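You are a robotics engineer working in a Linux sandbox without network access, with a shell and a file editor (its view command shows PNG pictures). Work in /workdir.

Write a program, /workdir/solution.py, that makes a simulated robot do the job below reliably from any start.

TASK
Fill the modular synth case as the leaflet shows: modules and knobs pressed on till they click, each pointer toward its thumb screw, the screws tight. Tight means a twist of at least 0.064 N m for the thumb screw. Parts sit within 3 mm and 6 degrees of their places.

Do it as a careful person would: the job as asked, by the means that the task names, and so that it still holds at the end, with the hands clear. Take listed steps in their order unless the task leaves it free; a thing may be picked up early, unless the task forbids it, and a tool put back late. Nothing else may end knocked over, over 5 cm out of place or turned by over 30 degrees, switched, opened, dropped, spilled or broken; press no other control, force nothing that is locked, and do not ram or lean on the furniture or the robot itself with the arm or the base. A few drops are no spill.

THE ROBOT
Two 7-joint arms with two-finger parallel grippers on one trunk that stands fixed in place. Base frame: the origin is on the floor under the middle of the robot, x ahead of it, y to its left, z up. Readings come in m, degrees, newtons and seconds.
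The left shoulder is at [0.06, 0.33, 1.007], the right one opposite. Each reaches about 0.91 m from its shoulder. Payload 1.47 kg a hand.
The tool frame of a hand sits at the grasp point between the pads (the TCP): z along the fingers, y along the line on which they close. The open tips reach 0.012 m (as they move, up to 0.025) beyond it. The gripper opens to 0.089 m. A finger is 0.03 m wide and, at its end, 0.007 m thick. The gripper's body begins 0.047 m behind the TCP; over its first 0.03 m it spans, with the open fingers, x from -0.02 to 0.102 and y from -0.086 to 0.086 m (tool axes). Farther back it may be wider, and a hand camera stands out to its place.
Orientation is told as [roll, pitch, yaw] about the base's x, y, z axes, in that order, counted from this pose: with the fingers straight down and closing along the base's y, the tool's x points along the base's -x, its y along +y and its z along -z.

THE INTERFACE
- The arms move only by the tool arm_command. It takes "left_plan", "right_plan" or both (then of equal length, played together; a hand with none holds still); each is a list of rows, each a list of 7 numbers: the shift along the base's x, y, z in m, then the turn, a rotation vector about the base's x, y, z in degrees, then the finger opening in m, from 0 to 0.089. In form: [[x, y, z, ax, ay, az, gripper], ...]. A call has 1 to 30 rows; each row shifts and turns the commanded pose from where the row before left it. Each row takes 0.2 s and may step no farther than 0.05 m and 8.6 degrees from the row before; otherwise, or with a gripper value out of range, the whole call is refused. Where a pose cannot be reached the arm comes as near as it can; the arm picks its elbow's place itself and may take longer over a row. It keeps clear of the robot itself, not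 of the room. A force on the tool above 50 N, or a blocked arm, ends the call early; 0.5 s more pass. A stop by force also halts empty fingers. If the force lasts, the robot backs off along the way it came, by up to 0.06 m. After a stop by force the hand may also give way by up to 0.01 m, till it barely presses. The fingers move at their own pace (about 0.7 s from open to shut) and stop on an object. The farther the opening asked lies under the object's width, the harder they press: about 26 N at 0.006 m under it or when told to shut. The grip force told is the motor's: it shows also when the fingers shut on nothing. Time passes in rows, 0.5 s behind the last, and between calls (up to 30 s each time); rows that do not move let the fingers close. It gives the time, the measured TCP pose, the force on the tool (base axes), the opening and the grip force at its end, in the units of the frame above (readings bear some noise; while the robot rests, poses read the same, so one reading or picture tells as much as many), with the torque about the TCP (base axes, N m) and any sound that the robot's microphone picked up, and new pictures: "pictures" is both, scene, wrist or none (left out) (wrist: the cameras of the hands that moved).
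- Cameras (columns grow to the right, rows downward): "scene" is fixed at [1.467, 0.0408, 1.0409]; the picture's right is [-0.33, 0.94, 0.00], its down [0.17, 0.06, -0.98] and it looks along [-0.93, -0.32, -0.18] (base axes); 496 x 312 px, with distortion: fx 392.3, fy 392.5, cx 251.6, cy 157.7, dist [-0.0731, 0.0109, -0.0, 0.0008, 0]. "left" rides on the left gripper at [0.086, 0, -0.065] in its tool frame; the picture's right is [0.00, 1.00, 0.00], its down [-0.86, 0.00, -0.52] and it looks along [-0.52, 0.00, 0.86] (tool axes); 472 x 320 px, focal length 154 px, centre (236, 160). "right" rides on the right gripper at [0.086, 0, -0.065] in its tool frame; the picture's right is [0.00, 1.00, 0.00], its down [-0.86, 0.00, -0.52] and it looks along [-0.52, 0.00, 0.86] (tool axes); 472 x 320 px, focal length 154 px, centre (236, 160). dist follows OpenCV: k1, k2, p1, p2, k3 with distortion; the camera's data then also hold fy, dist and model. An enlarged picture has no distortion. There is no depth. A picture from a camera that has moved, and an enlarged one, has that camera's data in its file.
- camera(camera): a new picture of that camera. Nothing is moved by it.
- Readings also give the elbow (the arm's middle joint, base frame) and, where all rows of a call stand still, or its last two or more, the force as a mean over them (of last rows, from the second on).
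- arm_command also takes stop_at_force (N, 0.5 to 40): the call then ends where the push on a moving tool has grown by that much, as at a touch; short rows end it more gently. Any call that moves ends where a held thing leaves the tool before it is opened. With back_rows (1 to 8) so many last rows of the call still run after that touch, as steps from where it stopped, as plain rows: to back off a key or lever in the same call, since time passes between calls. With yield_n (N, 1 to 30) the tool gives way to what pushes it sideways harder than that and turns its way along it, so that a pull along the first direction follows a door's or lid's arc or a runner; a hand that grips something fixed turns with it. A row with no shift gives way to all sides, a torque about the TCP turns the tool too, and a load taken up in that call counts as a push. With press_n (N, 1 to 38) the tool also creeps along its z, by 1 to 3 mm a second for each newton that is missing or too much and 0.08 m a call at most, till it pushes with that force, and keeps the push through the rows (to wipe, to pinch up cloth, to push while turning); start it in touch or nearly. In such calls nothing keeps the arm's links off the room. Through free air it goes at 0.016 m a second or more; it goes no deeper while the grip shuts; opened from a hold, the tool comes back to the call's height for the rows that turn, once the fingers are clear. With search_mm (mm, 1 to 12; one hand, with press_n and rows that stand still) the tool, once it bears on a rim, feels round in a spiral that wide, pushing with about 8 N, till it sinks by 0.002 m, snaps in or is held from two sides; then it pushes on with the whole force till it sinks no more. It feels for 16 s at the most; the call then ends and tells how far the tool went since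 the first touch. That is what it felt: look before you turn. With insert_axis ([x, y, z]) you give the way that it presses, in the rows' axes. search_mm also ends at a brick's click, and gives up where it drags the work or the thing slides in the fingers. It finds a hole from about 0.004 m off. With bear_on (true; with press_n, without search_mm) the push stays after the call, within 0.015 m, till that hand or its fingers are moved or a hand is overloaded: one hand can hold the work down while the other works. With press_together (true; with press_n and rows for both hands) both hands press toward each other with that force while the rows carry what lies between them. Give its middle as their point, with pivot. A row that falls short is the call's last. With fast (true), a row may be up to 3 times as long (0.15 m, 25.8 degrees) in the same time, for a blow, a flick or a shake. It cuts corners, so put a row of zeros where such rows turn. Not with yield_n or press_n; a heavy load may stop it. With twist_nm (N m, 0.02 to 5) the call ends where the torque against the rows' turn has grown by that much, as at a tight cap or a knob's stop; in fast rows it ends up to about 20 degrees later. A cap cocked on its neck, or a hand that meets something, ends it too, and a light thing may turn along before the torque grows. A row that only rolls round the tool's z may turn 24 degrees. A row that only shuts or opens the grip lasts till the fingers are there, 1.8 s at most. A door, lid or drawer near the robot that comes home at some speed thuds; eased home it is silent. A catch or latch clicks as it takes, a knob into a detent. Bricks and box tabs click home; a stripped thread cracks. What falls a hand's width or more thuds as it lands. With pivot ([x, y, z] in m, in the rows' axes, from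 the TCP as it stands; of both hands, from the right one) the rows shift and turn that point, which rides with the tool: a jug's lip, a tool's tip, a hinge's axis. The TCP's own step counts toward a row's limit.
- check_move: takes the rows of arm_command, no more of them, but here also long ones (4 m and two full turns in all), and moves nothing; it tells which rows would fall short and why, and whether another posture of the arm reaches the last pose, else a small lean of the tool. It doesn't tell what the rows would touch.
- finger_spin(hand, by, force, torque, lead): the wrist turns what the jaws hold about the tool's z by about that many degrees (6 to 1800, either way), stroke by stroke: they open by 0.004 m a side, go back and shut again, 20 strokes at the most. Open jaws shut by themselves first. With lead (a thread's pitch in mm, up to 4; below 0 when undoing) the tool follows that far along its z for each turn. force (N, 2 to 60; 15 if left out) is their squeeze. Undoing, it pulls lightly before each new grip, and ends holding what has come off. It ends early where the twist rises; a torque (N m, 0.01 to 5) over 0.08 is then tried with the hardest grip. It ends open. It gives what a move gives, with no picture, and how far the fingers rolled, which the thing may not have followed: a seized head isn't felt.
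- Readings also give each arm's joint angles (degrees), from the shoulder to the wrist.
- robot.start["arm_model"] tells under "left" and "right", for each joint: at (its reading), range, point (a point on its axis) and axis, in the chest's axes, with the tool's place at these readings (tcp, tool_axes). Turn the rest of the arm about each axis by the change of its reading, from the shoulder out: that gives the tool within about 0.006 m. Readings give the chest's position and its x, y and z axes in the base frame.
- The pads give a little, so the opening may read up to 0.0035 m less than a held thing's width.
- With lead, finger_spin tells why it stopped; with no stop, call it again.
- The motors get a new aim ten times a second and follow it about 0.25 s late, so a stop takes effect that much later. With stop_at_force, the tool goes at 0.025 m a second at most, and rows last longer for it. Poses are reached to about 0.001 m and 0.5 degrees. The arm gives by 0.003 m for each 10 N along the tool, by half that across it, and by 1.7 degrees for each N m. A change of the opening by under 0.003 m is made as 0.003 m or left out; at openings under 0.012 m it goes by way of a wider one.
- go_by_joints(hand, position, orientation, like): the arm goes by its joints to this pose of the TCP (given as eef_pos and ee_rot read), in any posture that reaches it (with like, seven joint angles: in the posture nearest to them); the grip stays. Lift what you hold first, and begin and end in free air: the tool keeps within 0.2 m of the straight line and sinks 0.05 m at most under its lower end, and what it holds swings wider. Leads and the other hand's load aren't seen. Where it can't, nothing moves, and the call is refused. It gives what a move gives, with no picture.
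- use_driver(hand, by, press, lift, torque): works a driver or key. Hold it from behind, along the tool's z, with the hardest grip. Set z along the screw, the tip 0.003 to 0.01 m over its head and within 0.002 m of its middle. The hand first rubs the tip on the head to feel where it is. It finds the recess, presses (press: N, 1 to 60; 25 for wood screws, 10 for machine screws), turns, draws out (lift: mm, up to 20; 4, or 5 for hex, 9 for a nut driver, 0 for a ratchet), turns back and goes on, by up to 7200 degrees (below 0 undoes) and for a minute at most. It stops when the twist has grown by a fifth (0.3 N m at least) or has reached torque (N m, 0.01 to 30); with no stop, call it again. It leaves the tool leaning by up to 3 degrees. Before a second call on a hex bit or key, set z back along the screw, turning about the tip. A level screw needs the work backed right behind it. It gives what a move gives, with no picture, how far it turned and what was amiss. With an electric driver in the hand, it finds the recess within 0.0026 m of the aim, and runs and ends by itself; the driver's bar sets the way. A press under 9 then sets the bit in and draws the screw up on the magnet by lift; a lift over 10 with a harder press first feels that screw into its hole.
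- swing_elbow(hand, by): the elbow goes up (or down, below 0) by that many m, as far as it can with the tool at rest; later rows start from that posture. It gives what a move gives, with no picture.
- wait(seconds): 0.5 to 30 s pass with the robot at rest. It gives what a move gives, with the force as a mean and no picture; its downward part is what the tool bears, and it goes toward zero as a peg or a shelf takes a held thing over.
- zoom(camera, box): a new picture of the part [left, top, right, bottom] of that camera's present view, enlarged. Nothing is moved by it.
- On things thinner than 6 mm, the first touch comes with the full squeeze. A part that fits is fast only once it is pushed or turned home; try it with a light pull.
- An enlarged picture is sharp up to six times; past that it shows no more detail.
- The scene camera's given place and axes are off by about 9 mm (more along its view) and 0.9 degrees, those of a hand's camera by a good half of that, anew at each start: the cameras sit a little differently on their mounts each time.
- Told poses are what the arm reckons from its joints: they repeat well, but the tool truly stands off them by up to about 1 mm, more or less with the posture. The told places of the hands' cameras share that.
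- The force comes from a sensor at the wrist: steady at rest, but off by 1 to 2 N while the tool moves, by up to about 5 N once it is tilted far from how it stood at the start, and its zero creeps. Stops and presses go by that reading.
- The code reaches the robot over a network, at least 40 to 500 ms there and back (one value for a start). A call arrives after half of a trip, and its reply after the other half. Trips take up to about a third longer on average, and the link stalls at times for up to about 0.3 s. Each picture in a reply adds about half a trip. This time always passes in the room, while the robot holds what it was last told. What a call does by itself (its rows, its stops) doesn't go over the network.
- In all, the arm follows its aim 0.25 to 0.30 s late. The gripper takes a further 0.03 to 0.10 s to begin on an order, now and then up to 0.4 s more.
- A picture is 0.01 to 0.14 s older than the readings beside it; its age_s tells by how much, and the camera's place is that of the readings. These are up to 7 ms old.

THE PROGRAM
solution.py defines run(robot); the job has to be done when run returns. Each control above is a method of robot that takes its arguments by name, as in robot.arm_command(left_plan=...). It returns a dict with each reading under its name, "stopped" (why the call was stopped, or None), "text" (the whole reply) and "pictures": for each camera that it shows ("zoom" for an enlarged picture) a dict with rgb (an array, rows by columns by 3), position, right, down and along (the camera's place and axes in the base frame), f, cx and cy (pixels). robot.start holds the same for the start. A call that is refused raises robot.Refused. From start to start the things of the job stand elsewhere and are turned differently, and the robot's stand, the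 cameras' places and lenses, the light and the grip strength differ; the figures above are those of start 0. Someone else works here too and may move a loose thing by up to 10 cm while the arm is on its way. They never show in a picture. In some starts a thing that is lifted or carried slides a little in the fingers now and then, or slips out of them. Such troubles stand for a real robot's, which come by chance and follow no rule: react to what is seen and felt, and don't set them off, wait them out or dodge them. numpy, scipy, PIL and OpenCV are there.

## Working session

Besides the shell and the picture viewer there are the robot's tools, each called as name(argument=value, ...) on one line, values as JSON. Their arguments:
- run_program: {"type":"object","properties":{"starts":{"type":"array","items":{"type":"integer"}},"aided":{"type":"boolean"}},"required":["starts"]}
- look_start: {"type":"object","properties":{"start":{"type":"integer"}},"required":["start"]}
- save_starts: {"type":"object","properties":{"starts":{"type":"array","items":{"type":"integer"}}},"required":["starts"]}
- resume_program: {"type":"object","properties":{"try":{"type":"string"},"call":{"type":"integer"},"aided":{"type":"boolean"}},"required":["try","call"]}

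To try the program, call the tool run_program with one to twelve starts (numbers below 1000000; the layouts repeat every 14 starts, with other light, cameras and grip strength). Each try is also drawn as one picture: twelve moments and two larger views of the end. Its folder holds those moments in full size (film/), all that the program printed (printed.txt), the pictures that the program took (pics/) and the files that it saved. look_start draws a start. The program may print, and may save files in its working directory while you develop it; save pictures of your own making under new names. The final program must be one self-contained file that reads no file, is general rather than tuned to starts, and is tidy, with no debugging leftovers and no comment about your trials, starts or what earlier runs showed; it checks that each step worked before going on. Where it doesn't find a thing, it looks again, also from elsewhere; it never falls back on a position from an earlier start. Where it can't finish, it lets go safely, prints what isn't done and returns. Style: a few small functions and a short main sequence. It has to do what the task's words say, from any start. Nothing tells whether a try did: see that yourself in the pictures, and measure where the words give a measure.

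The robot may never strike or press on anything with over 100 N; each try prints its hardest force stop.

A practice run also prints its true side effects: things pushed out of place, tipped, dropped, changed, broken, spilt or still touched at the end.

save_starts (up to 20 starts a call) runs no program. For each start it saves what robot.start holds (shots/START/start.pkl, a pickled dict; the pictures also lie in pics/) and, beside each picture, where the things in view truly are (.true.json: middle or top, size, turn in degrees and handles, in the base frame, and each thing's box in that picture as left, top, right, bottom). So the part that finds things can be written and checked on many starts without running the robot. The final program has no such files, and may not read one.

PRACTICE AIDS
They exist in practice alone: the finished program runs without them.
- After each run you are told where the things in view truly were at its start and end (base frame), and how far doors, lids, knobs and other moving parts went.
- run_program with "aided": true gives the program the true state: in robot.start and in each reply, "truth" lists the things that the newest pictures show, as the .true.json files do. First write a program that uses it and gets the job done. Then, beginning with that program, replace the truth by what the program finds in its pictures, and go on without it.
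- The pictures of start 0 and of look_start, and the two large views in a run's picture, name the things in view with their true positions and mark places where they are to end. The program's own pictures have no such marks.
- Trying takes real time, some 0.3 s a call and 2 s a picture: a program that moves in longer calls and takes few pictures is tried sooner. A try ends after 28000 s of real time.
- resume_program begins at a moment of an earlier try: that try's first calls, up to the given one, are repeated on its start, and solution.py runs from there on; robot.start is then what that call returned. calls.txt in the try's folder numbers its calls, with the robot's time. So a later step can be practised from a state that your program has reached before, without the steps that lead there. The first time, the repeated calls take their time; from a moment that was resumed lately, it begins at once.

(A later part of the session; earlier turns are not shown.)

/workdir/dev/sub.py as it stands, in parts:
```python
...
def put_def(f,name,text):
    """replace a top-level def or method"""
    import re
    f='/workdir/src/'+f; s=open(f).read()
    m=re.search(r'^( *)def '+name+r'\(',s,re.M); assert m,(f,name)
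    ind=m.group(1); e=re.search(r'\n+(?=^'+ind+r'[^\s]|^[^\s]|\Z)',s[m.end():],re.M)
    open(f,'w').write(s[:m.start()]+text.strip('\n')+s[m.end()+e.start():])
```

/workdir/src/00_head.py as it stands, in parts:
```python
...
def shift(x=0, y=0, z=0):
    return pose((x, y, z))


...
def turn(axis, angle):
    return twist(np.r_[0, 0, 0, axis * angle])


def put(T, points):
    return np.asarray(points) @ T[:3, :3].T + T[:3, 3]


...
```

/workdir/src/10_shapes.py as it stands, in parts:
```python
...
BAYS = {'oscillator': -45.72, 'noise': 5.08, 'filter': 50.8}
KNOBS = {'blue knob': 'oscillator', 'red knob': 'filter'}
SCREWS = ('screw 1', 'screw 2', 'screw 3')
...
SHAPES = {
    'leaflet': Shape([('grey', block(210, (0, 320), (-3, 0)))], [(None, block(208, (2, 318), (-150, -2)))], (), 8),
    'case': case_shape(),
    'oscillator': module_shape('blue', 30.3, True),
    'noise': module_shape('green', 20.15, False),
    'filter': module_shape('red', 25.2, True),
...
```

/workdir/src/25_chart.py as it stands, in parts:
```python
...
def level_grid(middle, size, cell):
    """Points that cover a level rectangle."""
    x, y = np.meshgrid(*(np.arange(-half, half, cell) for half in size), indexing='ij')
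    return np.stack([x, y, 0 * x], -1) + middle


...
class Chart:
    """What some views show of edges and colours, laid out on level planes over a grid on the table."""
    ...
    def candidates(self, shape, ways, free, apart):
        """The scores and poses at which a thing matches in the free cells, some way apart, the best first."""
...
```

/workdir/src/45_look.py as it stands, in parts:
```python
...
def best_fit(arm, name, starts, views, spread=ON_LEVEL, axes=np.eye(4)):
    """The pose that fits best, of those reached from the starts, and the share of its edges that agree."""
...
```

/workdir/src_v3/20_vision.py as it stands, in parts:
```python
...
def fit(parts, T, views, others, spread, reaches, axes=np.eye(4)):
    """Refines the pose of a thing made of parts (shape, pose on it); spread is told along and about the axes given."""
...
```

```bash
cd /workdir && cat src/45_look.py
```

```text
# ---------------------------------------------------------------- looking

SURVEY = ((21, 480, 10, (-30, 12)), (3, 480, 10, (-30, 12)), (3, 660, 35, (15,)), (21, 660, 35, (15,)), (39, 660, 35, (15,)),
          (39, 480, 10, (-20, 12)))
LOOSE = ('case', *BAYS, 'block', *KNOBS, *SCREWS)
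TOPS = np.array([0, 16, 39.7])
ON_LEVEL, IN_PLACE = (3, 3, .5, .01, .01, 5), (1, 1, .2, .01, .01, 2)
SLIDES = ((0, 0), (3, 0), (6, 0), (0, 7), (0, -7), (4, 12), (4, -12))


def overhead(arm, azimuth, radius, tilt):
    """A pose of the tool above everything that stands on the table."""
    return shift(*arm.linkage.shoulder) @ turn(Z, azimuth) @ shift(radius, 0, 55) @ lean(0, tilt)


def survey(arm):
    """Pictures of the whole workplace."""
    views = []
    for azimuth, radius, tilt, aims in SURVEY:
        arm.travel(overhead(arm, azimuth, radius, tilt))
        views += [arm.view((arm.tool @ arm.mount)[:3, 3] + put(turn(Z, azimuth), (aim, 0, -100)), 43) for aim in aims]
    return views


def finger_views(arm):
    """Pictures of the open and of the nearly shut fingers."""
    arm.travel(shift(*arm.linkage.shoulder) @ turn(Z, 45) @ shift(700, 0, -40) @ lean(20, 45))
    arm.grip(WIDEST)
    views = [arm.view(put(arm.tool, (0, y, 4)), 19) for y in (-44, 44)]
    arm.grip(20)
    arm.follow(rest=2)
    views.append(arm.view(put(arm.tool, (0, 0, 19)), 21))
    arm.grip(WIDEST)
    return views


def calibrate(arm, fingers, views, names=()):
    """Corrects the camera's place on the hand, by the fingers and by some things in the views; gives how much higher those are."""
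    def scene(x):
        things = [(SHAPES[name], arm.places[name] @ twist(np.r_[u, v, x[6], 0, 0, yaw])) for name, (u, v, yaw) in zip(names, x[7:].reshape(-1, 3))]
        sights = [(view, *view.hand, []) for view in fingers] + [(view, *thing, [view.hand]) for view in views for thing in things]
        return [(view, shape, view.camera @ inv(view.camera @ twist(x[:6])) @ T, others) for view, shape, T, others in sights]

    reaches = (4, 3, 2, 1.5, 1, .6, .4) if names else (12, 8, 8, 4, 4, 2, 2, 1, 1, .5, .5, .3)
    x, share = align(scene, [5, 5, 5, .4, .4, .4] + [3] * (1 + 3 * len(names)), reaches)
    if share < .35:
        raise Trouble('the camera could not be calibrated')
    arm.mount = arm.mount @ twist(x[:6])
    for view in (*fingers, *views):
        view.camera = view.camera @ twist(x[:6])
    return x[6]


def open_cells(arm, name, grid):
    """The cells on which the middle of a thing may rest: within reach, on a wide top, and clear of the other things."""
    others = arm.things(name, *arm.riders(name))
    borne = hidden(grid.reshape(-1, 3) - 4 * Z, 1e5 * Z, [thing for thing in others if thing[0].radius > 30])
    covered = hidden(grid.reshape(-1, 3) + 3 * Z, 1e5 * Z, others).reshape(grid.shape[:2])
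    margin = 1 + 2 * int(6 / norm(grid[0, 1] - grid[0, 0]))
    covered = cv2.dilate(covered.astype(np.uint8), np.ones((margin, margin))) > 0
    return borne.reshape(covered.shape) & ~covered & (norm((grid - arm.linkage.shoulder)[..., :2], axis=2) < 930)


def pointed(view, T):
    """The pose of a knob, turned about its axis till its pointer lies on the spoke of its top that stands out most."""
    spokes = np.stack([circle(0, 0, 17, radius, 120) for radius in range(3, 9)], 1)
    colours = view.sample(view.pixels(put(T, spokes))).mean(1)
    narrow, wide = (gaussian_filter1d(colours, width, axis=0, mode='wrap') for width in (2, 8))
    return T @ turn(Z, 3 * norm(narrow - wide, axis=1).argmax() - 90)


def best_fit(arm, name, starts, views, spread=ON_LEVEL, axes=np.eye(4)):
    """The pose that fits best, of those reached from the starts, and the share of its edges that agree."""
    riders, fits = arm.riders(name), []
    parts = [(SHAPES[name], np.eye(4)), *((SHAPES[rider], SEATS[rider][1]) for rider in riders if rider in BAYS)]
    reaches = (2, 1.5, 1, .6) if SHAPES[name].radius < 30 or name in arm.bases else (4, 3, 2, 1, .6)
    around = arm.things(name, *riders, 'table', 'wall', 'fence') + [(SHAPES[n], arm.tool @ inv(arm.grasp)) for n in {arm.held} - {None, name}]
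    for T in starts:
        others = around + [(SHAPES[n], T @ inv(arm.places[name]) @ arm.places[n]) for n in riders if n not in BAYS]
        fits.append(fit(parts, T, views, others, spread, reaches, axes))
        if name in KNOBS and T[2, 2] > .9:
            fits.append(fit(parts, pointed(views[0], fits[-1][0]), views, others, spread, reaches, axes))
    fits.append((None, 0))
    return fits[np.argmax([share + .03 * (rank == 0) for rank, (_, share) in enumerate(fits)])]


def sightings(arm, name, chart, ways, most, apart=25, free=True):
    """The best scores and poses of a thing in a chart; the case and the block look alike from both ends."""
    found = list(islice(chart.candidates(SHAPES[name], ways, free & open_cells(arm, name, chart.grid), apart), most))
    if name in ('case', 'block'):
        found = [(score, T @ turn(Z, flip)) for score, T in found[:1] for flip in (0, 180)]
    if name == 'block' and name in arm.places:
        found = [(score, T) for score, T in found if T[:3, 0] @ arm.places[name][:3, 0] > 0]
    return found


def ranked(arm, name, views, found):
    """The poses of the sightings, the likeliest first; a screw is too small for its edges to be told in a survey."""
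    worth = [score * (1 if name in SCREWS else best_fit(arm, name, [T], views)[1] ** 2) for score, T in found]
    return [found[k][1] for k in np.argsort(worth)[::-1]]


def take_stock(arm, views, names):
    """Finds things that rest on the table, roughly."""
    chart = Chart(views, arm.grid, arm.white)
    before = {name: arm.places.pop(name) for name in names if name in arm.places}
    for name in names:
        if name in before:
            arm.places[name] = before[name]
        found = sightings(arm, name, chart, rests(name)[:3 if name in BAYS else 1], 1 if name == 'leaflet' else 10)
        for T in ranked(arm, name, views, found)[:1]:
            arm.note(name, best_fit(arm, name, [T], views)[0] if name == 'case' else T)
        if name not in arm.places:
            raise Trouble(f'the {name} was not found')


def find_table(arm, views):
    """Finds the table's height, at which the views of the case agree best."""
    def sharpness(z):
        grid = level_grid(np.r_[arm.places['case'][:2, 3], z], (150, 150), 2.5)
        return Chart(views, grid, arm.white).match(SHAPES['case'], np.eye(4))[0].max()

    arm.grid[..., 2] = arm.places['table'][2, 3] = rough = rough_height(views, arm.grid)
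    take_stock(arm, views, ['case'])
    arm.grid[..., 2] = arm.places['table'][2, 3] = max(rough + np.arange(-28, 29, 4), key=sharpness)


def close_view(arm, name, side=0):
    """Goes to where the camera looks down on a thing, from some side, and takes a picture of it, if it can get there."""
    shape = SHAPES[name]
    middle = put(arm.places[name], shape.middle)
    azimuth, back = heading(middle - arm.linkage.shoulder), shift(-40, 0, -110 - shape.radius / 3)
    tools = arm.raised([shift(*middle) @ lean(azimuth + a, tilt, side) @ back for tilt in (15, 0, 30, 45, 60) for a in (0, -45)])
    q, good = arm.linkage.solve(tools)
    good &= arm.room(tools, q, arm.opening, arm.things()) > 15
    if good.any():
        arm.travel(tools[np.argmax(good * (1 + (arm.room(tools, q, arm.opening, arm.things(*LOOSE, 'table')) > 40)))])
        return arm.view(middle, shape.radius + 20)


def refit(arm, name, view):
    """Corrects the recorded place of a thing by a view, which has to show it, or the case that it sits in, there."""
    T, share = best_fit(arm, name, [arm.places[name]], [view], IN_PLACE)
    if share > .55:
        arm.note(name, T)
    elif arm.bases.get(name) == 'case':
        refit(arm, 'case', view)
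    else:
        raise Trouble(f'the {name} is no longer where it was')


def recognise(arm, name, view):
    """The pose near its recorded place at which a close view shows a thing best, and the share of its edges that agree."""
    shape, T = SHAPES[name], arm.places[name]
    if name in arm.bases:
        return best_fit(arm, name, [T], [view], IN_PLACE)
    tops = arm.grid[0, 0, 2] + TOPS
    middle = np.r_[put(T, shape.middle)[:2], tops[np.argmin(abs(tops - put(T, shape.corners)[:, 2].min()))]]
    chart = Chart([view], level_grid(middle, [shape.radius + 25] * 2, 1 if shape.radius < 30 else 2), arm.white)
    found = [s for way in rests(name) for s in sightings(arm, name, chart, [way], 4, shape.radius / 12, norm(chart.grid - middle, axis=2) < 30)]
    return best_fit(arm, name, [start for _, start in sorted(found, key=lambda s: -s[0])], [view])


def tumbled(arm, name, views):
    """The like for a thing that may lie on others or lean on them, by views from two sides."""
    shape, T = SHAPES[name], arm.places[name]
    size, starts = shape.radius / 7, [T]
    for top, view in product(arm.grid[0, 0, 2] + np.arange(0, 40, 13), views):
        chart = Chart([view], level_grid(np.r_[put(T, shape.middle)[:2], top], [shape.radius + 25] * 2, 1 if size < 4 else 3), arm.white)
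        starts += [start for _, start in islice(chart.candidates(shape, rests(name), True, size), 2)]
    spread = (size, size, 10, 20, 20, 10)
    starts = [fit([(shape, np.eye(4))], start, views, [], spread, size * np.array([1.5, 1, 1, .7, .5]))[0] for start in starts]
    return best_fit(arm, name, starts, views, spread)


def confirm(arm, name, guesses, sure, fair=.55):
    """Whether a thing is near one of the guessed poses; has a close look at each, from two sides, till it is sure."""
    best = None
    for T in guesses:
        arm.note(name, T)
        for view in filter(None, (close_view(arm, name, side) for side in (0, 60))):
            T, share = recognise(arm, name, view)
            if share > sure:
                arm.note(name, T)
                return True
            if share > fair:
                best, fair = T, share
    if best is not None:
        arm.note(name, best)
    return best is not None


def guesses(arm, name):
    """Where a loose thing may be: at its recorded place, else at the likeliest spots on the table and on top of the other things."""
    yield arm.places[name]
    views, found = survey(arm), []
    if arm.failures > 1:
        take_stock(arm, views, [other for other in LOOSE if other not in (*arm.bases, name)])
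    for top in TOPS[:1 if name in ('case', 'block') else 3]:
        found += sightings(arm, name, Chart(views, arm.grid + top * Z, arm.white), rests(name), 8)
    yield from ranked(arm, name, views, found)[:5]


def locate(arm, name):
    """Measures the place of a thing, and searches for it where it is not."""
    if name in arm.bases:
        if confirm(arm, name, [arm.places[name]], .55):
            return
        locate(arm, arm.bases[name])
        if confirm(arm, name, [arm.places[name]], .55):
            return
        del arm.bases[name]
    if not confirm(arm, name, guesses(arm, name), .7):
        raise Trouble(f'the {name} was not found')


def check_hold(arm):
    """Measures how the held thing sits in the fingers; it may have sagged or swung between the pads."""
    shape, T = SHAPES[arm.held], arm.tool @ inv(arm.grasp)
    view = arm.view(put(T, shape.middle), shape.radius + 8)
    pads = arm.tool @ shift(z=18)
    starts = [shift(z=-sag) @ pads @ turn(Y, swing) @ inv(pads) @ T for sag, swing in SLIDES]
    spread = (.2, .3, 3, 1, 2, 3) if arm.held in KNOBS else (3, .3, 3, 1.5, 8, 3)
    T, share = best_fit(arm, arm.held, starts, [view], spread, turn(Z, heading(pads[:3, 1]) - 90))
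    if share < .5:
        raise Trouble(f'the {arm.held} does not sit well in the fingers')
    arm.grasp = inv(T) @ arm.tool
```

```bash
cd /workdir && cat src/50_skills.py src/60_main.py
```

```text
# ---------------------------------------------------------------- handling

def lower(arm, goal, force=3):
    """Goes gently to a pose, and gives how far short of it a touch stopped the hand."""
    stopped = arm.follow(goal, pace=5, rest=2, stop_at_force=force)['stopped']
    if stopped and arm.held and arm.opening < 5:
        raise Trouble(f'the {arm.held} slipped out')
    return norm(gap(arm.tool, goal)[:3]) if stopped else 0


def take(arm, name, grasp):
    """Takes hold of a thing, after a last look at it from just above."""
    tool, width, _ = (column[grasp] for column in grasps(name))
    arm.travel(arm.places[name] @ tool)
    arm.grip(width + GAPE)
    arm.settle(shift(z=35) @ arm.places[name] @ tool)
    refit(arm, name, arm.view(put(arm.places[name], SHAPES[name].middle), SHAPES[name].radius + 10))
    feel = 2.5 * (name in SCREWS and name not in arm.bases)
    if lower(arm, shift(z=-feel) @ arm.places[name] @ tool) > 2.5 + feel:
        raise Trouble(f'the hand met something on its way to the {name}')
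    arm.grip(0)
    if not -4.5 < arm.opening - width < 2:
        raise Trouble(f'the fingers did not get the {name}')
    arm.held, arm.grasp = name, tool


def let_go(arm):
    """Eases the arm, opens the fingers a little and rises."""
    arm.follow(rest=3, yield_n=2)
    arm.held = None
    arm.grip(min(arm.opening + GAPE, WIDEST))
    arm.follow(shift(z=25) @ arm.tool, pace=10)


def release(arm, base):
    """Leaves the held thing where it is, resting on the base."""
    arm.note(arm.held, arm.tool @ inv(arm.grasp))
    if base != 'table':
        arm.bases[arm.held] = base
    let_go(arm)


def hover(arm, base, seat):
    """Brings the held thing over its seat, looks at both, and gives the tool's pose for having it in the seat."""
    above = shift(z=48 if arm.held in BAYS else 24)
    arm.travel(arm.places[base] @ seat @ arm.grasp)
    check_hold(arm)
    arm.settle(above @ arm.places[base] @ seat @ arm.grasp)
    if base != 'table':
        refit(arm, base, arm.view(put(arm.places[base], SHAPES[base].middle), SHAPES[base].radius))
        check_hold(arm)
    goal = arm.places[base] @ seat @ arm.grasp
    arm.settle(above @ goal)
    return goal


def set_down(arm, goal):
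    """Puts the held thing on the table."""
    if lower(arm, shift(z=-4) @ goal) > 12:
        raise Trouble(f'the {arm.held} did not get down on the table')
    release(arm, 'table')


def tow(arm, name):
    """Draws a module that no grasp reaches toward the robot, with the finger tips on its top."""
    tool, way = plan_tow(arm, name)
    arm.travel(tool)
    arm.grip(0)
    arm.settle(shift(z=12) @ tool)
    if not lower(arm, shift(z=-8) @ tool):
        raise Trouble(f'the fingers missed the {name}')
    arm.follow(shift(z=-3) @ arm.tool, shift(*way - 3 * Z) @ arm.tool, pace=4, stop_at_force=20)
    arm.note(name, shift(*way * .6) @ arm.places[name])
    let_go(arm)


def deliver(arm, name, goals, usable=True):
    """Takes a thing, setting it down and taking it anew as needed, till it hangs over a goal; gives the tool's pose there."""
    for _ in range(6):
        locate(arm, name)
        carry = plan(arm, name, goals, usable)
        if not carry and name in BAYS:
            tow(arm, name)
            continue
        if not carry:
            raise Trouble(f'no grasp takes the {name} there')
        grasp, (base, seat), last = carry
        take(arm, name, grasp)
        arm.origin = arm.bases.pop(name, 'table')
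        arm.move(shift(z=15) @ arm.tool, pace=5)
        goal = hover(arm, base, seat)
        if last:
            return goal
        set_down(arm, goal)
    raise Trouble(f'the {name} was taken anew too often')


def feel(arm, force):
    """Feels round with the held thing till it sinks into its hole."""
    arm.follow(rest=2, press_n=force, search_mm=3, insert_axis=[0, 0, -1])


def recover(arm):
    """After a trouble: puts what is still held back where it was taken, or notes where it fell, and gets clear."""
    arm.follow(rest=2)
    name = arm.held
    if name and name not in arm.bases and arm.opening > 5:
        arm.move(shift(z=15) @ arm.tool, pace=5)
        arm.travel(arm.places[name] @ arm.grasp)
        lower(arm, shift(z=-4) @ arm.places[name] @ arm.grasp)
        return release(arm, arm.origin)
    if name and name not in arm.bases:
        T = arm.tool @ inv(arm.grasp)
        arm.note(name, shift(z=arm.grid[0, 0, 2] - put(T, SHAPES[name].corners)[:, 2].min()) @ T)
    let_go(arm)


# ---------------------------------------------------------------- the steps of the job

def press(arm, force):
    arm.follow(shift(z=-45) @ arm.tool, pace=4, stop_at_force=force)


def clicked(arm):
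    return arm.sounds.rfind('snap') > arm.sounds.rfind('pop')


def snap_on(arm, name):
    """Presses a module into its bay, or a knob on its shaft, till it clicks."""
    base, seat = SEATS[name]
    locate(arm, 'case')
    goal = deliver(arm, name, [(base, seat)], name in BAYS or axial_grasps(name, 45))
    arm.sounds = ''
    on_rim = lower(arm, goal) > (18 if name in BAYS else 8.5)
    for force in (25, 32):
        if on_rim:
            feel(arm, force)
        if not clicked(arm):
            press(arm, force)
        on_rim = not clicked(arm)
    if 'snap' in arm.sounds:
        release(arm, base)
    if not clicked(arm):
        raise Trouble(f'the {name} did not click')


def sits_well(arm, name):
    """Looks whether a part is in its seat and, unless it is a screw, turned the right way."""
    base, seat = SEATS[name]
    locate(arm, 'case')
    arm.note(name, arm.places[base] @ seat)
    arm.bases[name] = base
    locate(arm, name)
    return near(arm.places[name], arm.places[base] @ seat, 4, 181 if name in SCREWS else 4)


def stand(arm, name):
    """Stands a screw in a free hole of the block, the farthest first, so that it can be taken from above."""
    locate(arm, 'block')
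    taken = [put(inv(arm.places['block']) @ arm.places[other], (0, 0, 0))[0] for other in arm.riders('block')]
    holes = [shift(x, 0, 16) for x in (-36, 0, 36) if all(abs(x - other) > 18 for other in taken)]
    holes.sort(key=lambda hole: -norm((arm.places['block'] @ hole)[:3, 3] - arm.linkage.shoulder))
    hole = holes[arm.failures // 2 % len(holes)]
    goal = deliver(arm, name, [('block', hole @ shift(z=-3) @ turn(Z, a) @ turn(Y, 5) @ shift(z=4)) for a in range(0, 360, 15)])
    if lower(arm, goal) > 3:
        raise Trouble(f'the {name} did not get into the block')
    release(arm, 'block')
    arm.note(name, arm.places['block'] @ hole)


def bring_case(arm):
    """Draws the case by a module's handle till the upright hand reaches all screw holes."""
    for _ in range(6):
        locate(arm, 'case')
        if holes_handy(arm, arm.places['case'][None], SPIN_REACH)[0]:
            return
        way, blockers = plan_slide(arm)
        for name in blockers:
            set_down(arm, deliver(arm, name, stages(arm, name, [(SHAPES['case'], T) for T in way[::-2]])[:12]))
        seat = inv(way[0]) @ arm.places['noise']
        cost = strain(arm, 'noise', way[:1] @ seat, arm.things('noise'))
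        cost += strain(arm, 'noise', way[-1:] @ seat, arm.things('case', *arm.riders('case')))
        if np.isinf(cost.min()):
            raise Trouble('no grasp draws the case')
        take(arm, 'noise', cost.argmin())
        arm.move(*way[1:] @ inv(way[0]) @ arm.tool, pace=9, rest=3)
        arm.note('case', arm.tool @ inv(arm.grasp) @ inv(seat))
        arm.follow(rest=3, yield_n=2)
        press(arm, 25)
        let_go(arm)
    raise Trouble('the case did not come near enough')


def catches(arm):
    """Gives the held screw a first turn, and tries by a light pull whether the thread has taken it."""
    arm.follow(arm.tool @ inv(arm.grasp) @ turn(Z, -50) @ arm.grasp, rest=1)
    before = arm.tool
    arm.follow(shift(z=12) @ before, pace=1.5, stop_at_force=4)
    return gap(before, arm.tool)[2] < 1.5


def fasten(arm, name):
    """Screws a thumb screw into its module till it is tight."""
    base, seat = SEATS[name]
    if arm.bases.get(name) != 'block':
        stand(arm, name)
    locate(arm, 'case')
    goal = deliver(arm, name, [(base, seat @ turn(Z, a)) for a in range(0, 360, 30)], axial_grasps(name, 1))
    for missed in range(3):
        if lower(arm, goal) > 7 or missed:
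            feel(arm, 8)
        if catches(arm):
            break
        arm.settle(shift(z=14) @ goal)
    else:
        raise Trouble(f'the {name} did not find its thread')
    for _ in range(5):
        stopped = arm.do('finger_spin', hand='right', by=1800, lead=.7, torque=.1)['stopped']
        if 'rose to the torque' in str(stopped):
            arm.asked = arm.opening
            return release(arm, base)
        if arm.opening < 5:
            break
    raise Trouble(f'the {name} did not get tight')
# ---------------------------------------------------------------- the job

def park(arm):
    """Takes the left hand out of the way, and the right one up over the table."""
    step = (np.array([.35, .45, 1.1]) - arm.robot.start['left_eef_pos']) / 16
    arm.do('arm_command', left_plan=[[*step.tolist(), 0, 0, 0, WIDEST / 1000]] * 16)
    arm.follow(pose(overhead(arm, 21, 480, 10)[:3, 3], arm.tool[:3, :3]))


def get_ready(arm):
    """Calibrates the camera, and finds the table and what stands on it."""
    shoulder = arm.linkage.shoulder
    arm.places = {'table': shift(z=shoulder[2] - 80)}
    fingers, views = finger_views(arm), survey(arm)
    calibrate(arm, fingers, views)
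    arm.white, arm.grid = white_of(views), level_grid(shoulder + (620, 170, 0), (330, 440), 2.5)
    find_table(arm, views)
    take_stock(arm, views, ['leaflet'])
    arm.places['wall'] = shift(*arm.places['leaflet'][:3, 3]) @ turn(Z, 90 * round(heading(arm.places['leaflet'][:, 0]) / 90))
    arm.places['fence'] = arm.places['wall'] @ rests('leaflet')[0]
    take_stock(arm, views, LOOSE)
    arm.grid[..., 2] = arm.places['table'][2, 3] = arm.places['case'][2, 3] + calibrate(arm, fingers, views, ('case', 'block'))
    arm.bench = ConvexHull(np.vstack([put(arm.places[name], SHAPES[name].corners) for name in LOOSE])[:, :2]).equations


def insist(arm, step, *arguments):
    """Does a step, and does it anew after a trouble."""
    for arm.failures in range(7):
        try:
            if arm.failures:
                recover(arm)
            return step(arm, *arguments)
        except Trouble as trouble:
            last = trouble
    raise last


def mount(arm, name):
    """Puts a part in its seat, unless it is fast there already, and checks it."""
    if name not in arm.fast:
        (fasten if name in SCREWS else snap_on)(arm, name)
        arm.fast.add(name)
    if not sits_well(arm, name):
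        arm.fast.remove(name)
        raise Trouble(f'the {name} does not sit well')


def withdraw(arm):
    """Puts down what is still held and takes the hand up, clear of everything."""
    with suppress(Trouble):
        recover(arm)
    with suppress(Trouble):
        if arm.held:
            lower(arm, shift(z=-CRUISE) @ arm.tool)
            let_go(arm)
        arm.travel(overhead(arm, 21, 480, 10))


def run(robot):
    arm = Arm(robot)
    try:
        park(arm)
        insist(arm, get_ready)
        for name in BAYS:
            insist(arm, mount, name)
        for name in SCREWS:
            insist(arm, stand, name)
        insist(arm, bring_case)
        for name in (*SCREWS, *KNOBS):
            insist(arm, mount, name)
    except Trouble as trouble:
        print(f'Stopped, as {trouble}. Not done:', ', '.join(name for name in SEATS if name not in arm.fast))
    withdraw(arm)
```

```bash
cd /workdir && cat build.sh dev/trace.py dev/drop.py dev/t4.py dev/ims.py dev/sub.py dev/tr.sh dev/show.py; ls dev; ls runs | tail -20
```

```text
#!/bin/bash
# usage: build.sh extra files...
cat src/*.py "$@" > solution.py


# ---- development tracing
import time as _time, traceback as _tb, pickle as _pickle
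np.set_printoptions(precision=1, suppress=True, linewidth=220)
_S = dict(n=0, calls=0, clock=0, log=[], ims=[])
def _say(*a): _S['log'].append(f"[{_S['calls']} t{_S['clock']:.0f}] " + ' '.join(str(v) for v in a))
class _Robot:
    def __init__(s, r): s._r = r; s.start = r.start; s.Refused = r.Refused
    def __getattr__(s, k):
        f = getattr(s._r, k)
        def g(**a):
            _S['calls'] += 1
            arm = _S.get('arm')
            if k == 'go_by_joints' and 'leaflet' in arm.places:
                q = np.linspace(arm.joints, a['like'], 15); P = arm.linkage.forward(q)[0]
                _say('  SWING', arm.joints.round(), np.round(a['like']), 'dev', norm(P[:, :3, 3] - arm.tool[:3, 3], axis=1).max().round(), 'room', arm.room(P, q, arm.opening, arm.things(), arm.load()).min().round(), 'leaf', arm.room(P, q, arm.opening, arm.things(*LOOSE, 'table')).min().round())
                a0 = dict(a)
            r = f(**a); _S['clock'] = r.get('clock', _S['clock'])
            opts = {n: v for n, v in a.items() if 'plan' not in n and k != 'go_by_joints'}
            if k != 'zoom' and (r.get('stopped') or r.get('heard') or k != 'arm_command' or 'press_n' in a or 'yield_n' in a or max(map(abs, r['right_contact_force'])) > 5):
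                _say('  *', k, opts, '| stop:', (r.get('stopped') or '').replace('(right hand)', '').replace('the force on the tool changed by as much as was asked', 'touch').split('; the commanded')[0], '| heard:', r.get('heard'), 'F', r.get('right_contact_force'), 'T', r.get('right_torque'), 'p', r.get('right_eef_pos'), 'w', r.get('right_gripper_width'), 'q', r.get('right_joint angles'),
                     {n: v for n, v in r.items() if not n.startswith(('left', 'right', 'chest', 'stopped')) and n not in ('text', 'pictures', 'clock', 'stopped', 'heard', 'truth')})
            return r
        return g
def _wrap(name):
    f = globals()[name]
    def g(arm, *a, **k):
        _say(name, *[v if isinstance(v, (str, int, float, np.integer)) else '' for v in a], 'q', arm.joints.round())
        try: return f(arm, *a, **k)
        except Trouble as e:
            if not hasattr(e, 'told'): _say('!! TROUBLE', e); e.told = 1; _S.setdefault('troubles', []).append(f"[{_S['calls']}] {str(e).replace('(right hand)', '').split('; the comm')[0]}")
            raise
    globals()[name] = g
for _n in ('survey', 'locate', 'set_down', 'let_go', 'snap_on', 'fasten', 'stand', 'bring_case', 'tow', 'recover', 'sits_well'):
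    if _n in globals(): _wrap(_n)
_best_fit = best_fit
def best_fit(arm, name, starts, views, *a, **k):
    T, share = _best_fit(arm, name, starts, views, *a, **k)
    ref = arm.tool @ inv(arm.grasp) if name == arm.held else arm.places.get(name)
    _S['n'] += 1
    if T is None: _say('  fit', _S['n'], name, 'no candidate')
    else: _say('  fit', _S['n'], name, 'held' * (name == arm.held), f'{share:.2f}', put(T, SHAPES[name].middle), 'd', '' if ref is None else gap(ref @ shift(*SHAPES[name].middle), T @ shift(*SHAPES[name].middle)))
    if len(views) == 1:
        v = views[0]; im = np.ascontiguousarray(v.rgb.astype(np.uint8))
        if T is not None:
            for u, w in v.pixels(put(T, outline(SHAPES[name], T, v.camera[:3, 3], [v.hand])[:, 0])):
                if abs(u) < 3000 and abs(w) < 3000: cv2.circle(im, (int(u * 8), int(w * 8)), 7, (255, 0, 255), -1, cv2.LINE_AA, 3)
        cv2.putText(im, f"{_S['n']} {name} {share:.2f}", (4, 16), 0, .55, (255, 255, 0), 2)
        _S['ims'].append(dict(n=_S['n'], name=name, jpg=cv2.imencode('.jpg', im[..., ::-1])[1], raw=cv2.imencode('.jpg', v.rgb.astype(np.uint8)[..., ::-1], [1, 95])[1], f=v.f, centre=v.centre, camera=v.camera, tool=arm.tool, opening=arm.opening,
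                              T=T, starts=list(starts), args=a, places=dict(arm.places), held=arm.held, grasp=arm.grasp, white=arm.white, share=share))
    return T, share
_plan = plan
def plan(arm, name, goals, *a, **k):
    t = _time.time()
    r = _plan(arm, name, goals, *a, **k)
    if not r: _say('plan', name, 'none'); return r
    g, (base, seat), last = r
    G, w, c = [v[g] for v in grasps(name)]; A = arm.places[name] @ G; B = arm.places[base] @ seat @ G
    tl = lambda T: round(np.degrees(np.arccos(np.clip(-T[2, 2], -1, 1))))
    _say('plan', name, f'w{w:.0f} c{c:.2f} t{tl(A)}@{heading(A[:3,2]):.0f} > t{tl(B)}@{heading(B[:3,2]):.0f}', base, B[:3, 3], last, f'{_time.time() - t:.1f}s')
    return r
_Arm = Arm
class Arm(_Arm):
    def __init__(s, r): super().__init__(r); _S['arm'] = s
_survey = survey
def survey(arm):
    views = _survey(arm)
    _S.setdefault('surveys', []).append(dict(call=_S['calls'], views=views))
    return views
_sits_well = sits_well
def sits_well(arm, name):
    r = _sits_well(arm, name); b, S = SEATS[name]
    _S.setdefault('seats', {})[name] = gap(arm.places[b] @ S, arm.places[name])[[0, 1, 5]].round(1).tolist()
    return r
def _post(arm): pass
_run = run
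def run(robot):
    try: _run(_Robot(robot)); _post(_S['arm'])
    except Exception as e:
        _say(_tb.format_exc()); print('EXC', repr(e)[:200])
    print(_S.get('seats'))
    print('troubles:', _S.get('troubles'), 'clock', _S['clock'], 'calls', _S['calls'])
    open('trace.txt', 'w').write('\n'.join(_S['log']) + '\n')
    _pickle.dump(_S['ims'], open('ims.pkl', 'wb'))
    _pickle.dump([dict(call=s['call'], views=[dict(raw=cv2.imencode('.jpg', v.rgb.astype(np.uint8)[..., ::-1], [1, 95])[1], f=v.f, centre=v.centre, camera=v.camera, tool=v.hand[1], opening=88) for v in s['views']]) for s in _S.get('surveys', [])], open('surveys.pkl', 'wb'))

# ---- injected drops
_hover = hover
_D = dict(count={})
def hover(arm, base, seat):
    rng = _D.setdefault('rng', np.random.default_rng(int(_time.time() * 1000) % 2 ** 31))
    name = arm.held
    if base != 'table' and _D['count'].get(name, 0) < 1 and rng.random() < DROP_P.get(name, DROP_P['']):
        _D['count'][name] = 1
        goal = arm.places[base] @ seat @ arm.grasp
        (end,), _ = arm.linkage.solve(arm.raised([goal])); path = arm.route(goal, end)
        k = int(len(path) * rng.random() ** .6)
        arm.move(path[0], pace=20)
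        if k > 1: arm.move(*path[1:k])
        arm.asked = arm.opening + 10; arm.follow(*path[k:k + 3]); arm.grip(0)
        _say('DROP', name, k, len(path), arm.tool[:3, 3])
        _S.setdefault('troubles', []).append(f"[{_S['calls']}] DROP {name}")
        raise Trouble('dropped')
    return _hover(arm, base, seat)
DROP_P = {'': .3, 'oscillator': .7, 'noise': .7, 'filter': .7, 'blue knob': .8, 'red knob': .8}
from t2 import *
out=[]
for s,ns,tr in ((17,(51,52),(588,-95,780,92)),(22,(51,52),(716,-128,789,82)),(25,(58,59),(694,-262,794,125))):
    I=[ims(24,s)[n] for n in ns];arm=state(I[0],s);arm.bases={};V=[view_of(i) for i in I];t=time.time()
    T,sh=tumbled(arm,'oscillator',V);print(s,sh,put(T,SHAPES['oscillator'].middle).round(),heading(T[:3,0]).round(),np.degrees(np.arccos(T[2,2])).round(),tr,time.time()-t)
    out+=[overlay(v,[put(T,outline(SHAPES['oscillator'],T,v.camera[:3,3])[:,0])],1) for v in V]
write(out,3)
from data import *
def ims(run,s): return {i['n']:i for i in pickle.load(open(f'/workdir/runs/{run:03d}_start{s}/ims.pkl','rb'))}
def view_of(i):
    rgb=cv2.imdecode(i['raw'],1)[...,::-1]
    return View(dict(rgb=rgb,f=i['f'],cx=i['centre'][0]+.5,cy=i['centre'][1]+.5),i['camera'],(hand_shape(round(i['opening'],1)),i['tool']))
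def crop(v,P,half=110,k=3,gamma=.7,sets=()):
    im=overlay(v,sets,k,gamma);u,w=((v.pixels(P)+.5)*k).astype(int)
    im=np.pad(im,((half*k,)*2,(half*k,)*2,(0,0)))
    return im[w:w+2*half*k,u:u+2*half*k]
def write(ims,n): cv2.imwrite('/workdir/pics/a.png',tile([i[...,::-1] for i in ims],n))
def sub(f,a,b,n=1):
    f='/workdir/src/'+f if '/' not in f else f
    s=open(f).read(); assert s.count(a)>=1,(f,a); open(f,'w').write(s.replace(a,b) if n==0 else s.replace(a,b,n))
def put_def(f,name,text):
    """replace a top-level def or method"""
    import re
    f='/workdir/src/'+f; s=open(f).read()
    m=re.search(r'^( *)def '+name+r'\(',s,re.M); assert m,(f,name)
    ind=m.group(1); e=re.search(r'\n+(?=^'+ind+r'[^\s]|^[^\s]|\Z)',s[m.end():],re.M)
    open(f,'w').write(s[:m.start()]+text.strip('\n')+s[m.end()+e.start():])
#!/bin/bash
# tr.sh run start from to [width]
grep -v "^ " runs/$(printf %03d $1)_start$2/trace.txt | awk -v a=$3 -v b=$4 '{n=substr($1,2)+0; if (n>=a && n<=b) print}' | sed 's/  */ /g; s/| heard: None //; s/| stop: |//; s/ {}$//; s/arm_command//' | cut -c1-${5:-230}
import sys,pickle,cv2,glob,numpy as np
sys.path.insert(0,'/workdir/dev')
from viz import tile
ims=[]
args=sys.argv[1:]
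run=None
for a in args:
    if a.startswith('r'):
        run=pickle.load(open(glob.glob(f'/workdir/runs/{int(a[1:]):03d}_*/ims.pkl')[0],'rb')) if '_' not in a else pickle.load(open(f'/workdir/runs/{int(a[1:].split("_")[0]):03d}_start{a.split("_")[1]}/ims.pkl','rb'))
    else:
        lo,hi=(map(int,a.split(':')) if ':' in a else (int(a),int(a)))
        ims+=[cv2.imdecode(i['jpg'],1) for i in run if lo<=i['n']<=hi]
cv2.imwrite('/workdir/pics/a.png',tile(ims[:20],min(4,len(ims))))
base.py
data.py
drop.py
e1.py
e10.py
e11.py
e12.py
e2.py
e3.py
e4.py
e5.py
e6.py
e7.py
e8.py
e9.py
first.pkl
fit.py
ims.py
joint.pkl
kin.py
lib.py
post1.py
show.py
sub.py
surv.py
t.py
t1.py
t2.py
t3.py
t4.py
t5.py
t6.py
t7.py
t8.py
t9.py
t_cal.py
t_joint.py
t_lay.py
t_plan.py
t_screw.py
tr.sh
trace.py
viz.py
x_arm.py
019_start4
019_start5
019_start9
020_start0
020_start1
020_start3
020_start5
020_start6
020_start8
021_start5
022_start0
023_start0
023_start3
023_start5
024_start14
024_start16
024_start17
024_start20
024_start22
024_start25
```

```bash
cd /workdir && cat dev/data.py dev/t2.py dev/t5.py dev/t9.py dev/surv.py; cat /tmp/ed.py | head -20
```

```text
from lib import *
def truths(s):
    seen={}
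    for c in ['scene','left','right']:
        for t in json.load(open(f'/workdir/shots/{s}/pics/000_{c}.true.json'))['things']:
            seen[(t['name'],tuple(t['centre']))]=t
    return list(seen.values())
def places_of(tr):
    P={'table':shift(z=730)};k=0
    for t in tr:
        c=np.array(t['centre'])*1000;n=t['name'];yaw=t['yaw']
        if 'leaflet' in n:
            L=shift(*c[:2],730)@turn(Z,yaw)@shift(y=-97);P['leaflet']=L@turn(X,56);P['wall']=shift(*L[:3,3])@turn(Z,180)
        elif 'case' in n: P['case']=shift(*c[:2],730)@turn(Z,yaw)
        elif n.endswith('module'):
            if t['tilt']<10: P[n.split()[0]]=shift(*c[:2],730)@turn(Z,yaw)
            else: P[n.split()[0]]=shift(*c)@turn(Z,yaw)@turn(Y,-t['tilt'])@shift(z=-26)
        elif 'knob' in n: P[n]=shift(*c[:2],730)@turn(Z,yaw)
        elif n=='thumb screw':
            k+=1;P[f'screw {k}']=shift(*c)@turn(Z,yaw)@turn(Y,90)@shift(z=-2.5)
        elif n=='screw block': P['block']=shift(*c[:2],730)@turn(Z,yaw)
    return P
def load(s):
    f=glob.glob(f'/workdir/runs/01[23]_start{s}/log.pkl')[0]
    return pickle.load(open(f,'rb'))
def plan_image(P,extra=()):
    im=np.full((620,760,3),255,np.uint8)
    def px(p): return np.c_[240-p[:,1],980-p[:,0]].round().astype(np.int32)
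    col={'case':(90,60,30),'oscillator':(0,0,255),'noise':(0,160,0),'filter':(255,0,0),'blue knob':(0,0,255),'red knob':(255,0,0),'block':(200,150,50),'leaflet':(150,150,150)}
    for r in (600,700,800): cv2.circle(im,(570,920),r,(220,220,220),1)
    cv2.line(im,(0,575),(760,575),(0,0,0),1)
    for n,T in P.items():
        if n in('table','wall'): continue
        S=SHAPES[n]
        for F,h in zip(S.frames,S.halves):
            c=put(T@F,np.array(list(product(*zip(-h,h)))))
            cv2.polylines(im,[cv2.convexHull(px(c))],True,col.get(n,(0,0,0)),1,cv2.LINE_AA)
        if n in BAYS: cv2.circle(im,tuple(px(put(T,[(0,56,32)]))[0].tolist()),3,(0,0,0),-1)
        if n=='case':
            for x in BAYS.values(): cv2.circle(im,tuple(px(put(T,[(x,56,32)]))[0].tolist()),3,(0,0,0),-1)
    return im
def cal(D):
    L=[l for l in D['log'] if l['tag']=='fing'];M=L[0]['mount']
    views=[View(l,M,(hand_shape(l['opening']),np.eye(4))) for l in L]
    x,share=align(lambda x:[(v,v.hand[0],M@inv(M@twist(x)),[]) for v in views],[5]*3+[.3]*3,(12,8,8,4,4,2,2,1,1,.5,.5,.3,.3))
    return M@twist(x)
def views_of(D,M,tag):
    return [View(l,l['tool']@M,(hand_shape(round(l['opening'],1)),l['tool'])) for l in D['log'] if l['tag']==tag or l['tag'][0]==tag]
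class FakeRobot:
    def __init__(s,n): s.start=pickle.load(open(f'/workdir/shots/{n}/start.pkl','rb'))
def fake(n):
    arm=Arm(FakeRobot(n));arm.places=places_of(truths(n));arm.grid=level_grid((680,-160,730),(330,440),2.5)
    arm.bench=ConvexHull(np.vstack([put(T,SHAPES[k].corners)[:,:2] for k,T in arm.places.items() if k not in('wall','table','leaflet')])).equations
    return arm
def describe(arm,name,g,seat):
    G,w,c=[v[g] for v in grasps(name)];A=arm.places[name]@G;B=arm.places[seat[0]]@seat[1]@G
    tl=lambda T:round(np.degrees(np.arccos(np.clip(-T[2,2],-1,1))))
    return f'w{w:.0f} c{c:.1f} t{tl(A)}>{tl(B)}@{heading(B[:3,2]):.0f} {seat[0]}'
from surv import *
# assembly fit versus single fits, in the views of the case
def state(i,s):
    arm=Arm(FakeRobot(0));arm.places=dict(i['places']);arm.tool=i['tool'];arm.held=i['held'];arm.grasp=i['grasp'];arm.white=i['white'];arm.opening=i['opening']
    arm.grid=level_grid(arm.linkage.shoulder+(620,170,0),(330,440),2.5);arm.grid[...,2]=arm.places['table'][2,3]
    for n,(b,S) in SEATS.items():
        if n in arm.places and n!=arm.held and near(arm.places[n],arm.places[b]@S,6,8 if n not in SCREWS else 400): arm.bases[n]=b
    return arm
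if __name__=='__main__':
  for run,s in [(19,4),(19,9),(19,10),(19,12),(19,13),(17,2),(17,7)]:
    I=ims(run,s)
    for i in I.values():
        arm=state(i,s)
        if i['name']=='case' and not i['held'] and len([b for b in BAYS if b in arm.bases])==3:
            v=view_of(i);T,share=best_fit(arm,'case',[i['T']],[v]);arm.note('case',T)
            out=[]
            for m in BAYS:
                arm.places[m]=T@SEATS[m][1]
                M,sh=best_fit(arm,m,[T@SEATS[m][1]],[v],(1,1,.01,.01,.01,1))
                out.append((gap(SEATS[m][1],inv(T)@M)[[0,1,5]].round(1).tolist(),round(sh,2)))
            print(run,s,i['n'],round(share,2),gap(i['T'],T).round(1),out)
from t2 import *
def settled(name,T):
    R=min(rests(name),key=lambda R:abs(R[2,2]-T[2,2]));return shift(*put(T,SHAPES[name].middle)[:2],730)@turn(Z,heading(T[:3,2]) if abs(T[2,2])<.99 else heading(T[:3,0]))@R
for name in ('screw 1','blue knob'):
    G,w,f=grasps(name);print(name,len(G))
    for s in (0,3):
        arm=fake(s)
        for m in BAYS: arm.places[m]=arm.places['case']@SEATS[m][1];arm.bases[m]='case'
        arm.note('case',shift(-40)@arm.places['case'])
        for tag,spot in (('free',free_spot(arm,name)),('wall',arm.places['case']@shift(0,-66.7-10.5,0)),('top',arm.places['case']@shift(-25,10,39.7))):
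          for rest in rests(name):
           for yaw in (0,90) if abs(rest[2,2])<.5 else (0,):
            arm.places[name]=spot@turn(Z,yaw)@rest;out=[];t=time.time()
            for k in range(4):
                if name in SCREWS: r=plan(arm,name,[('block', shift(0,0,16) @ shift(z=-3) @ turn(Z, a) @ turn(Y, 5) @ shift(z=4)) for a in range(0, 360, 15)])
                else: r=plan(arm,name,[SEATS[name]],axial_grasps(name,45))
                if not r: out.append('NONE');break
                out.append(describe(arm,name,r[0],r[1])+f'({np.degrees(np.arccos(r[1][1][2,2])):.0f})')
                if r[2]: break
                arm.places[name]=settled(name,arm.places[r[1][0]]@r[1][1])
            print(s,tag,f'{rest[2,2]:.0f}',yaw,' | '.join(out),f'{time.time()-t:.0f}s',flush=True)
        break
import resource;print(resource.getrusage(0).ru_maxrss//1000,'MB')
from t6 import *
import re
part=int(sys.argv[1]);seen=set()
for d in sorted(glob.glob('/workdir/runs/0*_start*'))[::-1]:
    run,s=map(int,re.findall(r'\d+',d))
    if run<15 or run in(18,21,22) or s in seen or s%2!=part: continue
    seen.add(s);t=time.time()
    arm,fingers,views=raw_views(run,s);shoulder=arm.linkage.shoulder;arm.places['table']=shift(z=shoulder[2]-80)
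    calibrate(arm,fingers,views)
    arm.white, arm.grid = white_of(views), level_grid(shoulder + (620, 170, 0), (330, 440), 2.5)
    r=rough_height(views,arm.grid)
    find_table(arm,views);z=arm.grid[0,0,2]
    take_stock(arm, views, ('leaflet', *LOOSE))
    z2=arm.places['case'][2, 3] + calibrate(arm, fingers, views, ('case', 'block'))
    P=places_of(truths(s))
    err={n:min(norm(gap(arm.places[n]@shift(*SHAPES[n].middle),P[m]@shift(*SHAPES[n].middle))[:2]) for m in (SCREWS if n in SCREWS else [n]) if m in P) for n in (*LOOSE,'leaflet') if n in arm.places and n in P}
    print(run,s,round(r),round(z),round(z2,1),{n:round(e) for n,e in err.items() if e>6},round(time.time()-t),flush=True)
from ims import *
import os
def cam_of(j):
    axes=Rotation.from_matrix(np.transpose([j['right'],j['down'],j['along']])).as_matrix()
    return pose(np.multiply(j['position'],1000),axes)
def surv(run,s,first=10,n=9):
    d=f'/workdir/runs/{run:03d}_start{s}/'
    I=ims(run,s);i=I[min(I)];M=inv(i['tool'])@i['camera']
    arm=Arm(FakeRobot(s)) if os.path.exists(f'/workdir/shots/{s}') else Arm(FakeRobot(0))
    M0=arm.mount
    fs=[f for f in sorted(glob.glob(d+'pics/*_zoom.json')) if int(os.path.basename(f).split('_')[0])>=first][:n]
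    views=[]
    for f in fs:
        j=json.load(open(f));tool=cam_of(j)@inv(M0);j['rgb']=cv2.imread(f[:-4]+'png')[...,::-1]
        views.append(View(j,tool@M,(hand_shape(88),tool)))
    arm.mount=M;arm.white=i['white'];arm.places=dict(i['places'])
    arm.grid=level_grid(arm.linkage.shoulder+(620,170,0),(330,440),2.5);arm.grid[...,2]=arm.places['table'][2,3]
    return arm,views
if __name__=='__main__':
    arm,views=surv(int(sys.argv[1]),int(sys.argv[2]),int(sys.argv[3]),int(sys.argv[4]))
    write([v.rgb.astype(np.uint8) for v in views],3)
def survey_calls(run,s):
    """call numbers of the first survey's zooms"""
    z=[int(l.split()[0]) for l in open(f'/workdir/runs/{run:03d}_start{s}/calls.txt') if 'zoom' in l]
    return z[3:12]
def first_survey(run,s):
    arm,views=surv(run,s,0,12)
    return arm,views[3:]
def surveys(run,s): return [(S['call'],[view_of(v) for v in S['views']]) for S in pickle.load(open(f'/workdir/runs/{run:03d}_start{s}/surveys.pkl','rb'))]
import sys; sys.path.insert(0,'/workdir/dev')
from sub import *
sub('10_shapes.py',"[(None, block(2000, (205, 700), 2000))]","[(None, block(2000, (205, 700), 2000)), (None, block(2000, (0, 205), (0, 4)))]")
put_def('45_look.py','recognise','''
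def recognise(arm, name, view):
    """The pose near its recorded place at which a close view shows a thing best, and the share of its edges that agree."""
    shape, T = SHAPES[name], arm.places[name]
    if name in arm.bases:
        return best_fit(arm, name, [T], [view], IN_PLACE)
    tops = arm.grid[0, 0, 2] + TOPS
    middle = np.r_[put(T, shape.middle)[:2], tops[np.argmin(abs(tops - put(T, shape.corners)[:, 2].min()))]]
    chart = Chart([view], level_grid(middle, [shape.radius + 25] * 2, 1 if shape.radius < 30 else 2), arm.white)
    found = [s for way in rests(name) for s in sightings(arm, name, chart, [way], 4, shape.radius / 12, norm(chart.grid - middle, axis=2) < 30)]
    return best_fit(arm, name, [start for _, start in sorted(found, key=lambda s: -s[0])], [view])


def tumbled(arm, name, views):
    """The like for a thing that may lie on others or lean on them, by views from two sides."""
    shape, T = SHAPES[name], arm.places[name]
    size, starts = shape.radius / 7, [T]
```

```bash
cd /workdir && cat dev/lib.py | head -20; python - <<'E'
import sys; sys.path.insert(0,'/workdir/dev')
from sub import *
put_def('45_look.py','tumbled','''
def tumbled(arm, name, views):
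    """The like for a thing that may lie on others or lean on them, by views from two sides."""
    shape, T = SHAPES[name], arm.places[name]
    size, starts = shape.radius / 7, [T]
    ways = rests(name) + [resting(shape, turn(X, tilt)) for tilt in (-35, 35) if name in BAYS]
    for top, view in product(arm.grid[0, 0, 2] + np.arange(0, 40, 13), views):
        chart = Chart([view], level_grid(np.r_[put(T, shape.middle)[:2], top], [shape.radius + 25] * 2, 1 if size < 4 else 3), arm.white)
        starts += [start for _, start in islice(chart.candidates(shape, ways, True, size), 2)]
    spread = (size, size, 10, 20, 20, 10)
    starts = [fit([(shape, np.eye(4))], start, views, [], spread, size * np.array([1.5, 1, 1, .7, .5]))[0] for start in starts]
    return best_fit(arm, name, starts, views, spread)
''')
put_def('10_shapes.py','rests','''
def resting(shape, T):
    """The pose of a shape that is turned so and touches a level top under its middle."""
    return shift(*-put(T, shape.middle)[:2], -put(T, shape.corners)[:, 2].min()) @ T


def rests(name, teetering=False):
    """The ways in which a thing can rest on a level top, the usual one first; also those from which it tips into one of them."""
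    if name == 'leaflet':
        return [turn(X, 56)]
    tilts = {**dict.fromkeys(SCREWS, [90, 180] + teetering * [115]), **dict.fromkeys(KNOBS, [0, 90, 180] + teetering * [25, 115]),
             **dict.fromkeys(BAYS, [0, 85, -85])}
    return [resting(SHAPES[name], turn(Y, a)) for a in tilts.get(name, [0])]
''')
E
cd dev && python t4.py
```

```text
import sys, glob, pickle, time, json
sys.path.insert(0, '/workdir/dev')
for f in sorted(glob.glob('/workdir/src/*.py')):
    exec(compile(open(f).read(), f, 'exec'))
from viz import tile, save
np.set_printoptions(precision=2, suppress=True, linewidth=200)
MOUNT0 = pose((86, 0, -65), Rotation.from_matrix(np.transpose([Y, (-.8556, 0, -.5176), (-.5176, 0, .8556)])).as_matrix())
def overlay(view, sets, k=2, gamma=1.):
    im = cv2.resize(np.clip(255 * (view.rgb / 255) ** gamma, 0, 255).astype(np.uint8), None, fx=k, fy=k, interpolation=cv2.INTER_CUBIC)
    for P, c in zip(sets, [(255, 0, 255), (0, 255, 0), (255, 255, 0), (0, 255, 255)] * 9):
        for u, v in (view.pixels(P) + .5) * k - .5:
            if abs(u) < 5000 and abs(v) < 5000:
                cv2.circle(im, (int(u * 8), int(v * 8)), 7, c, -1, cv2.LINE_AA, 3)
    return im
17 0.89663464 [590. -94. 779.] 92.0 42.0 (588, -95, 780, 92) 4.087133169174194
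22 0.7540974 [ 717. -128.  789.] 82.0 20.0 (716, -128, 789, 82) 4.11973762512207
25 0.85993487 [ 693. -262.  793.] 125.0 6.0 (694, -262, 794, 125) 4.082858324050903
```

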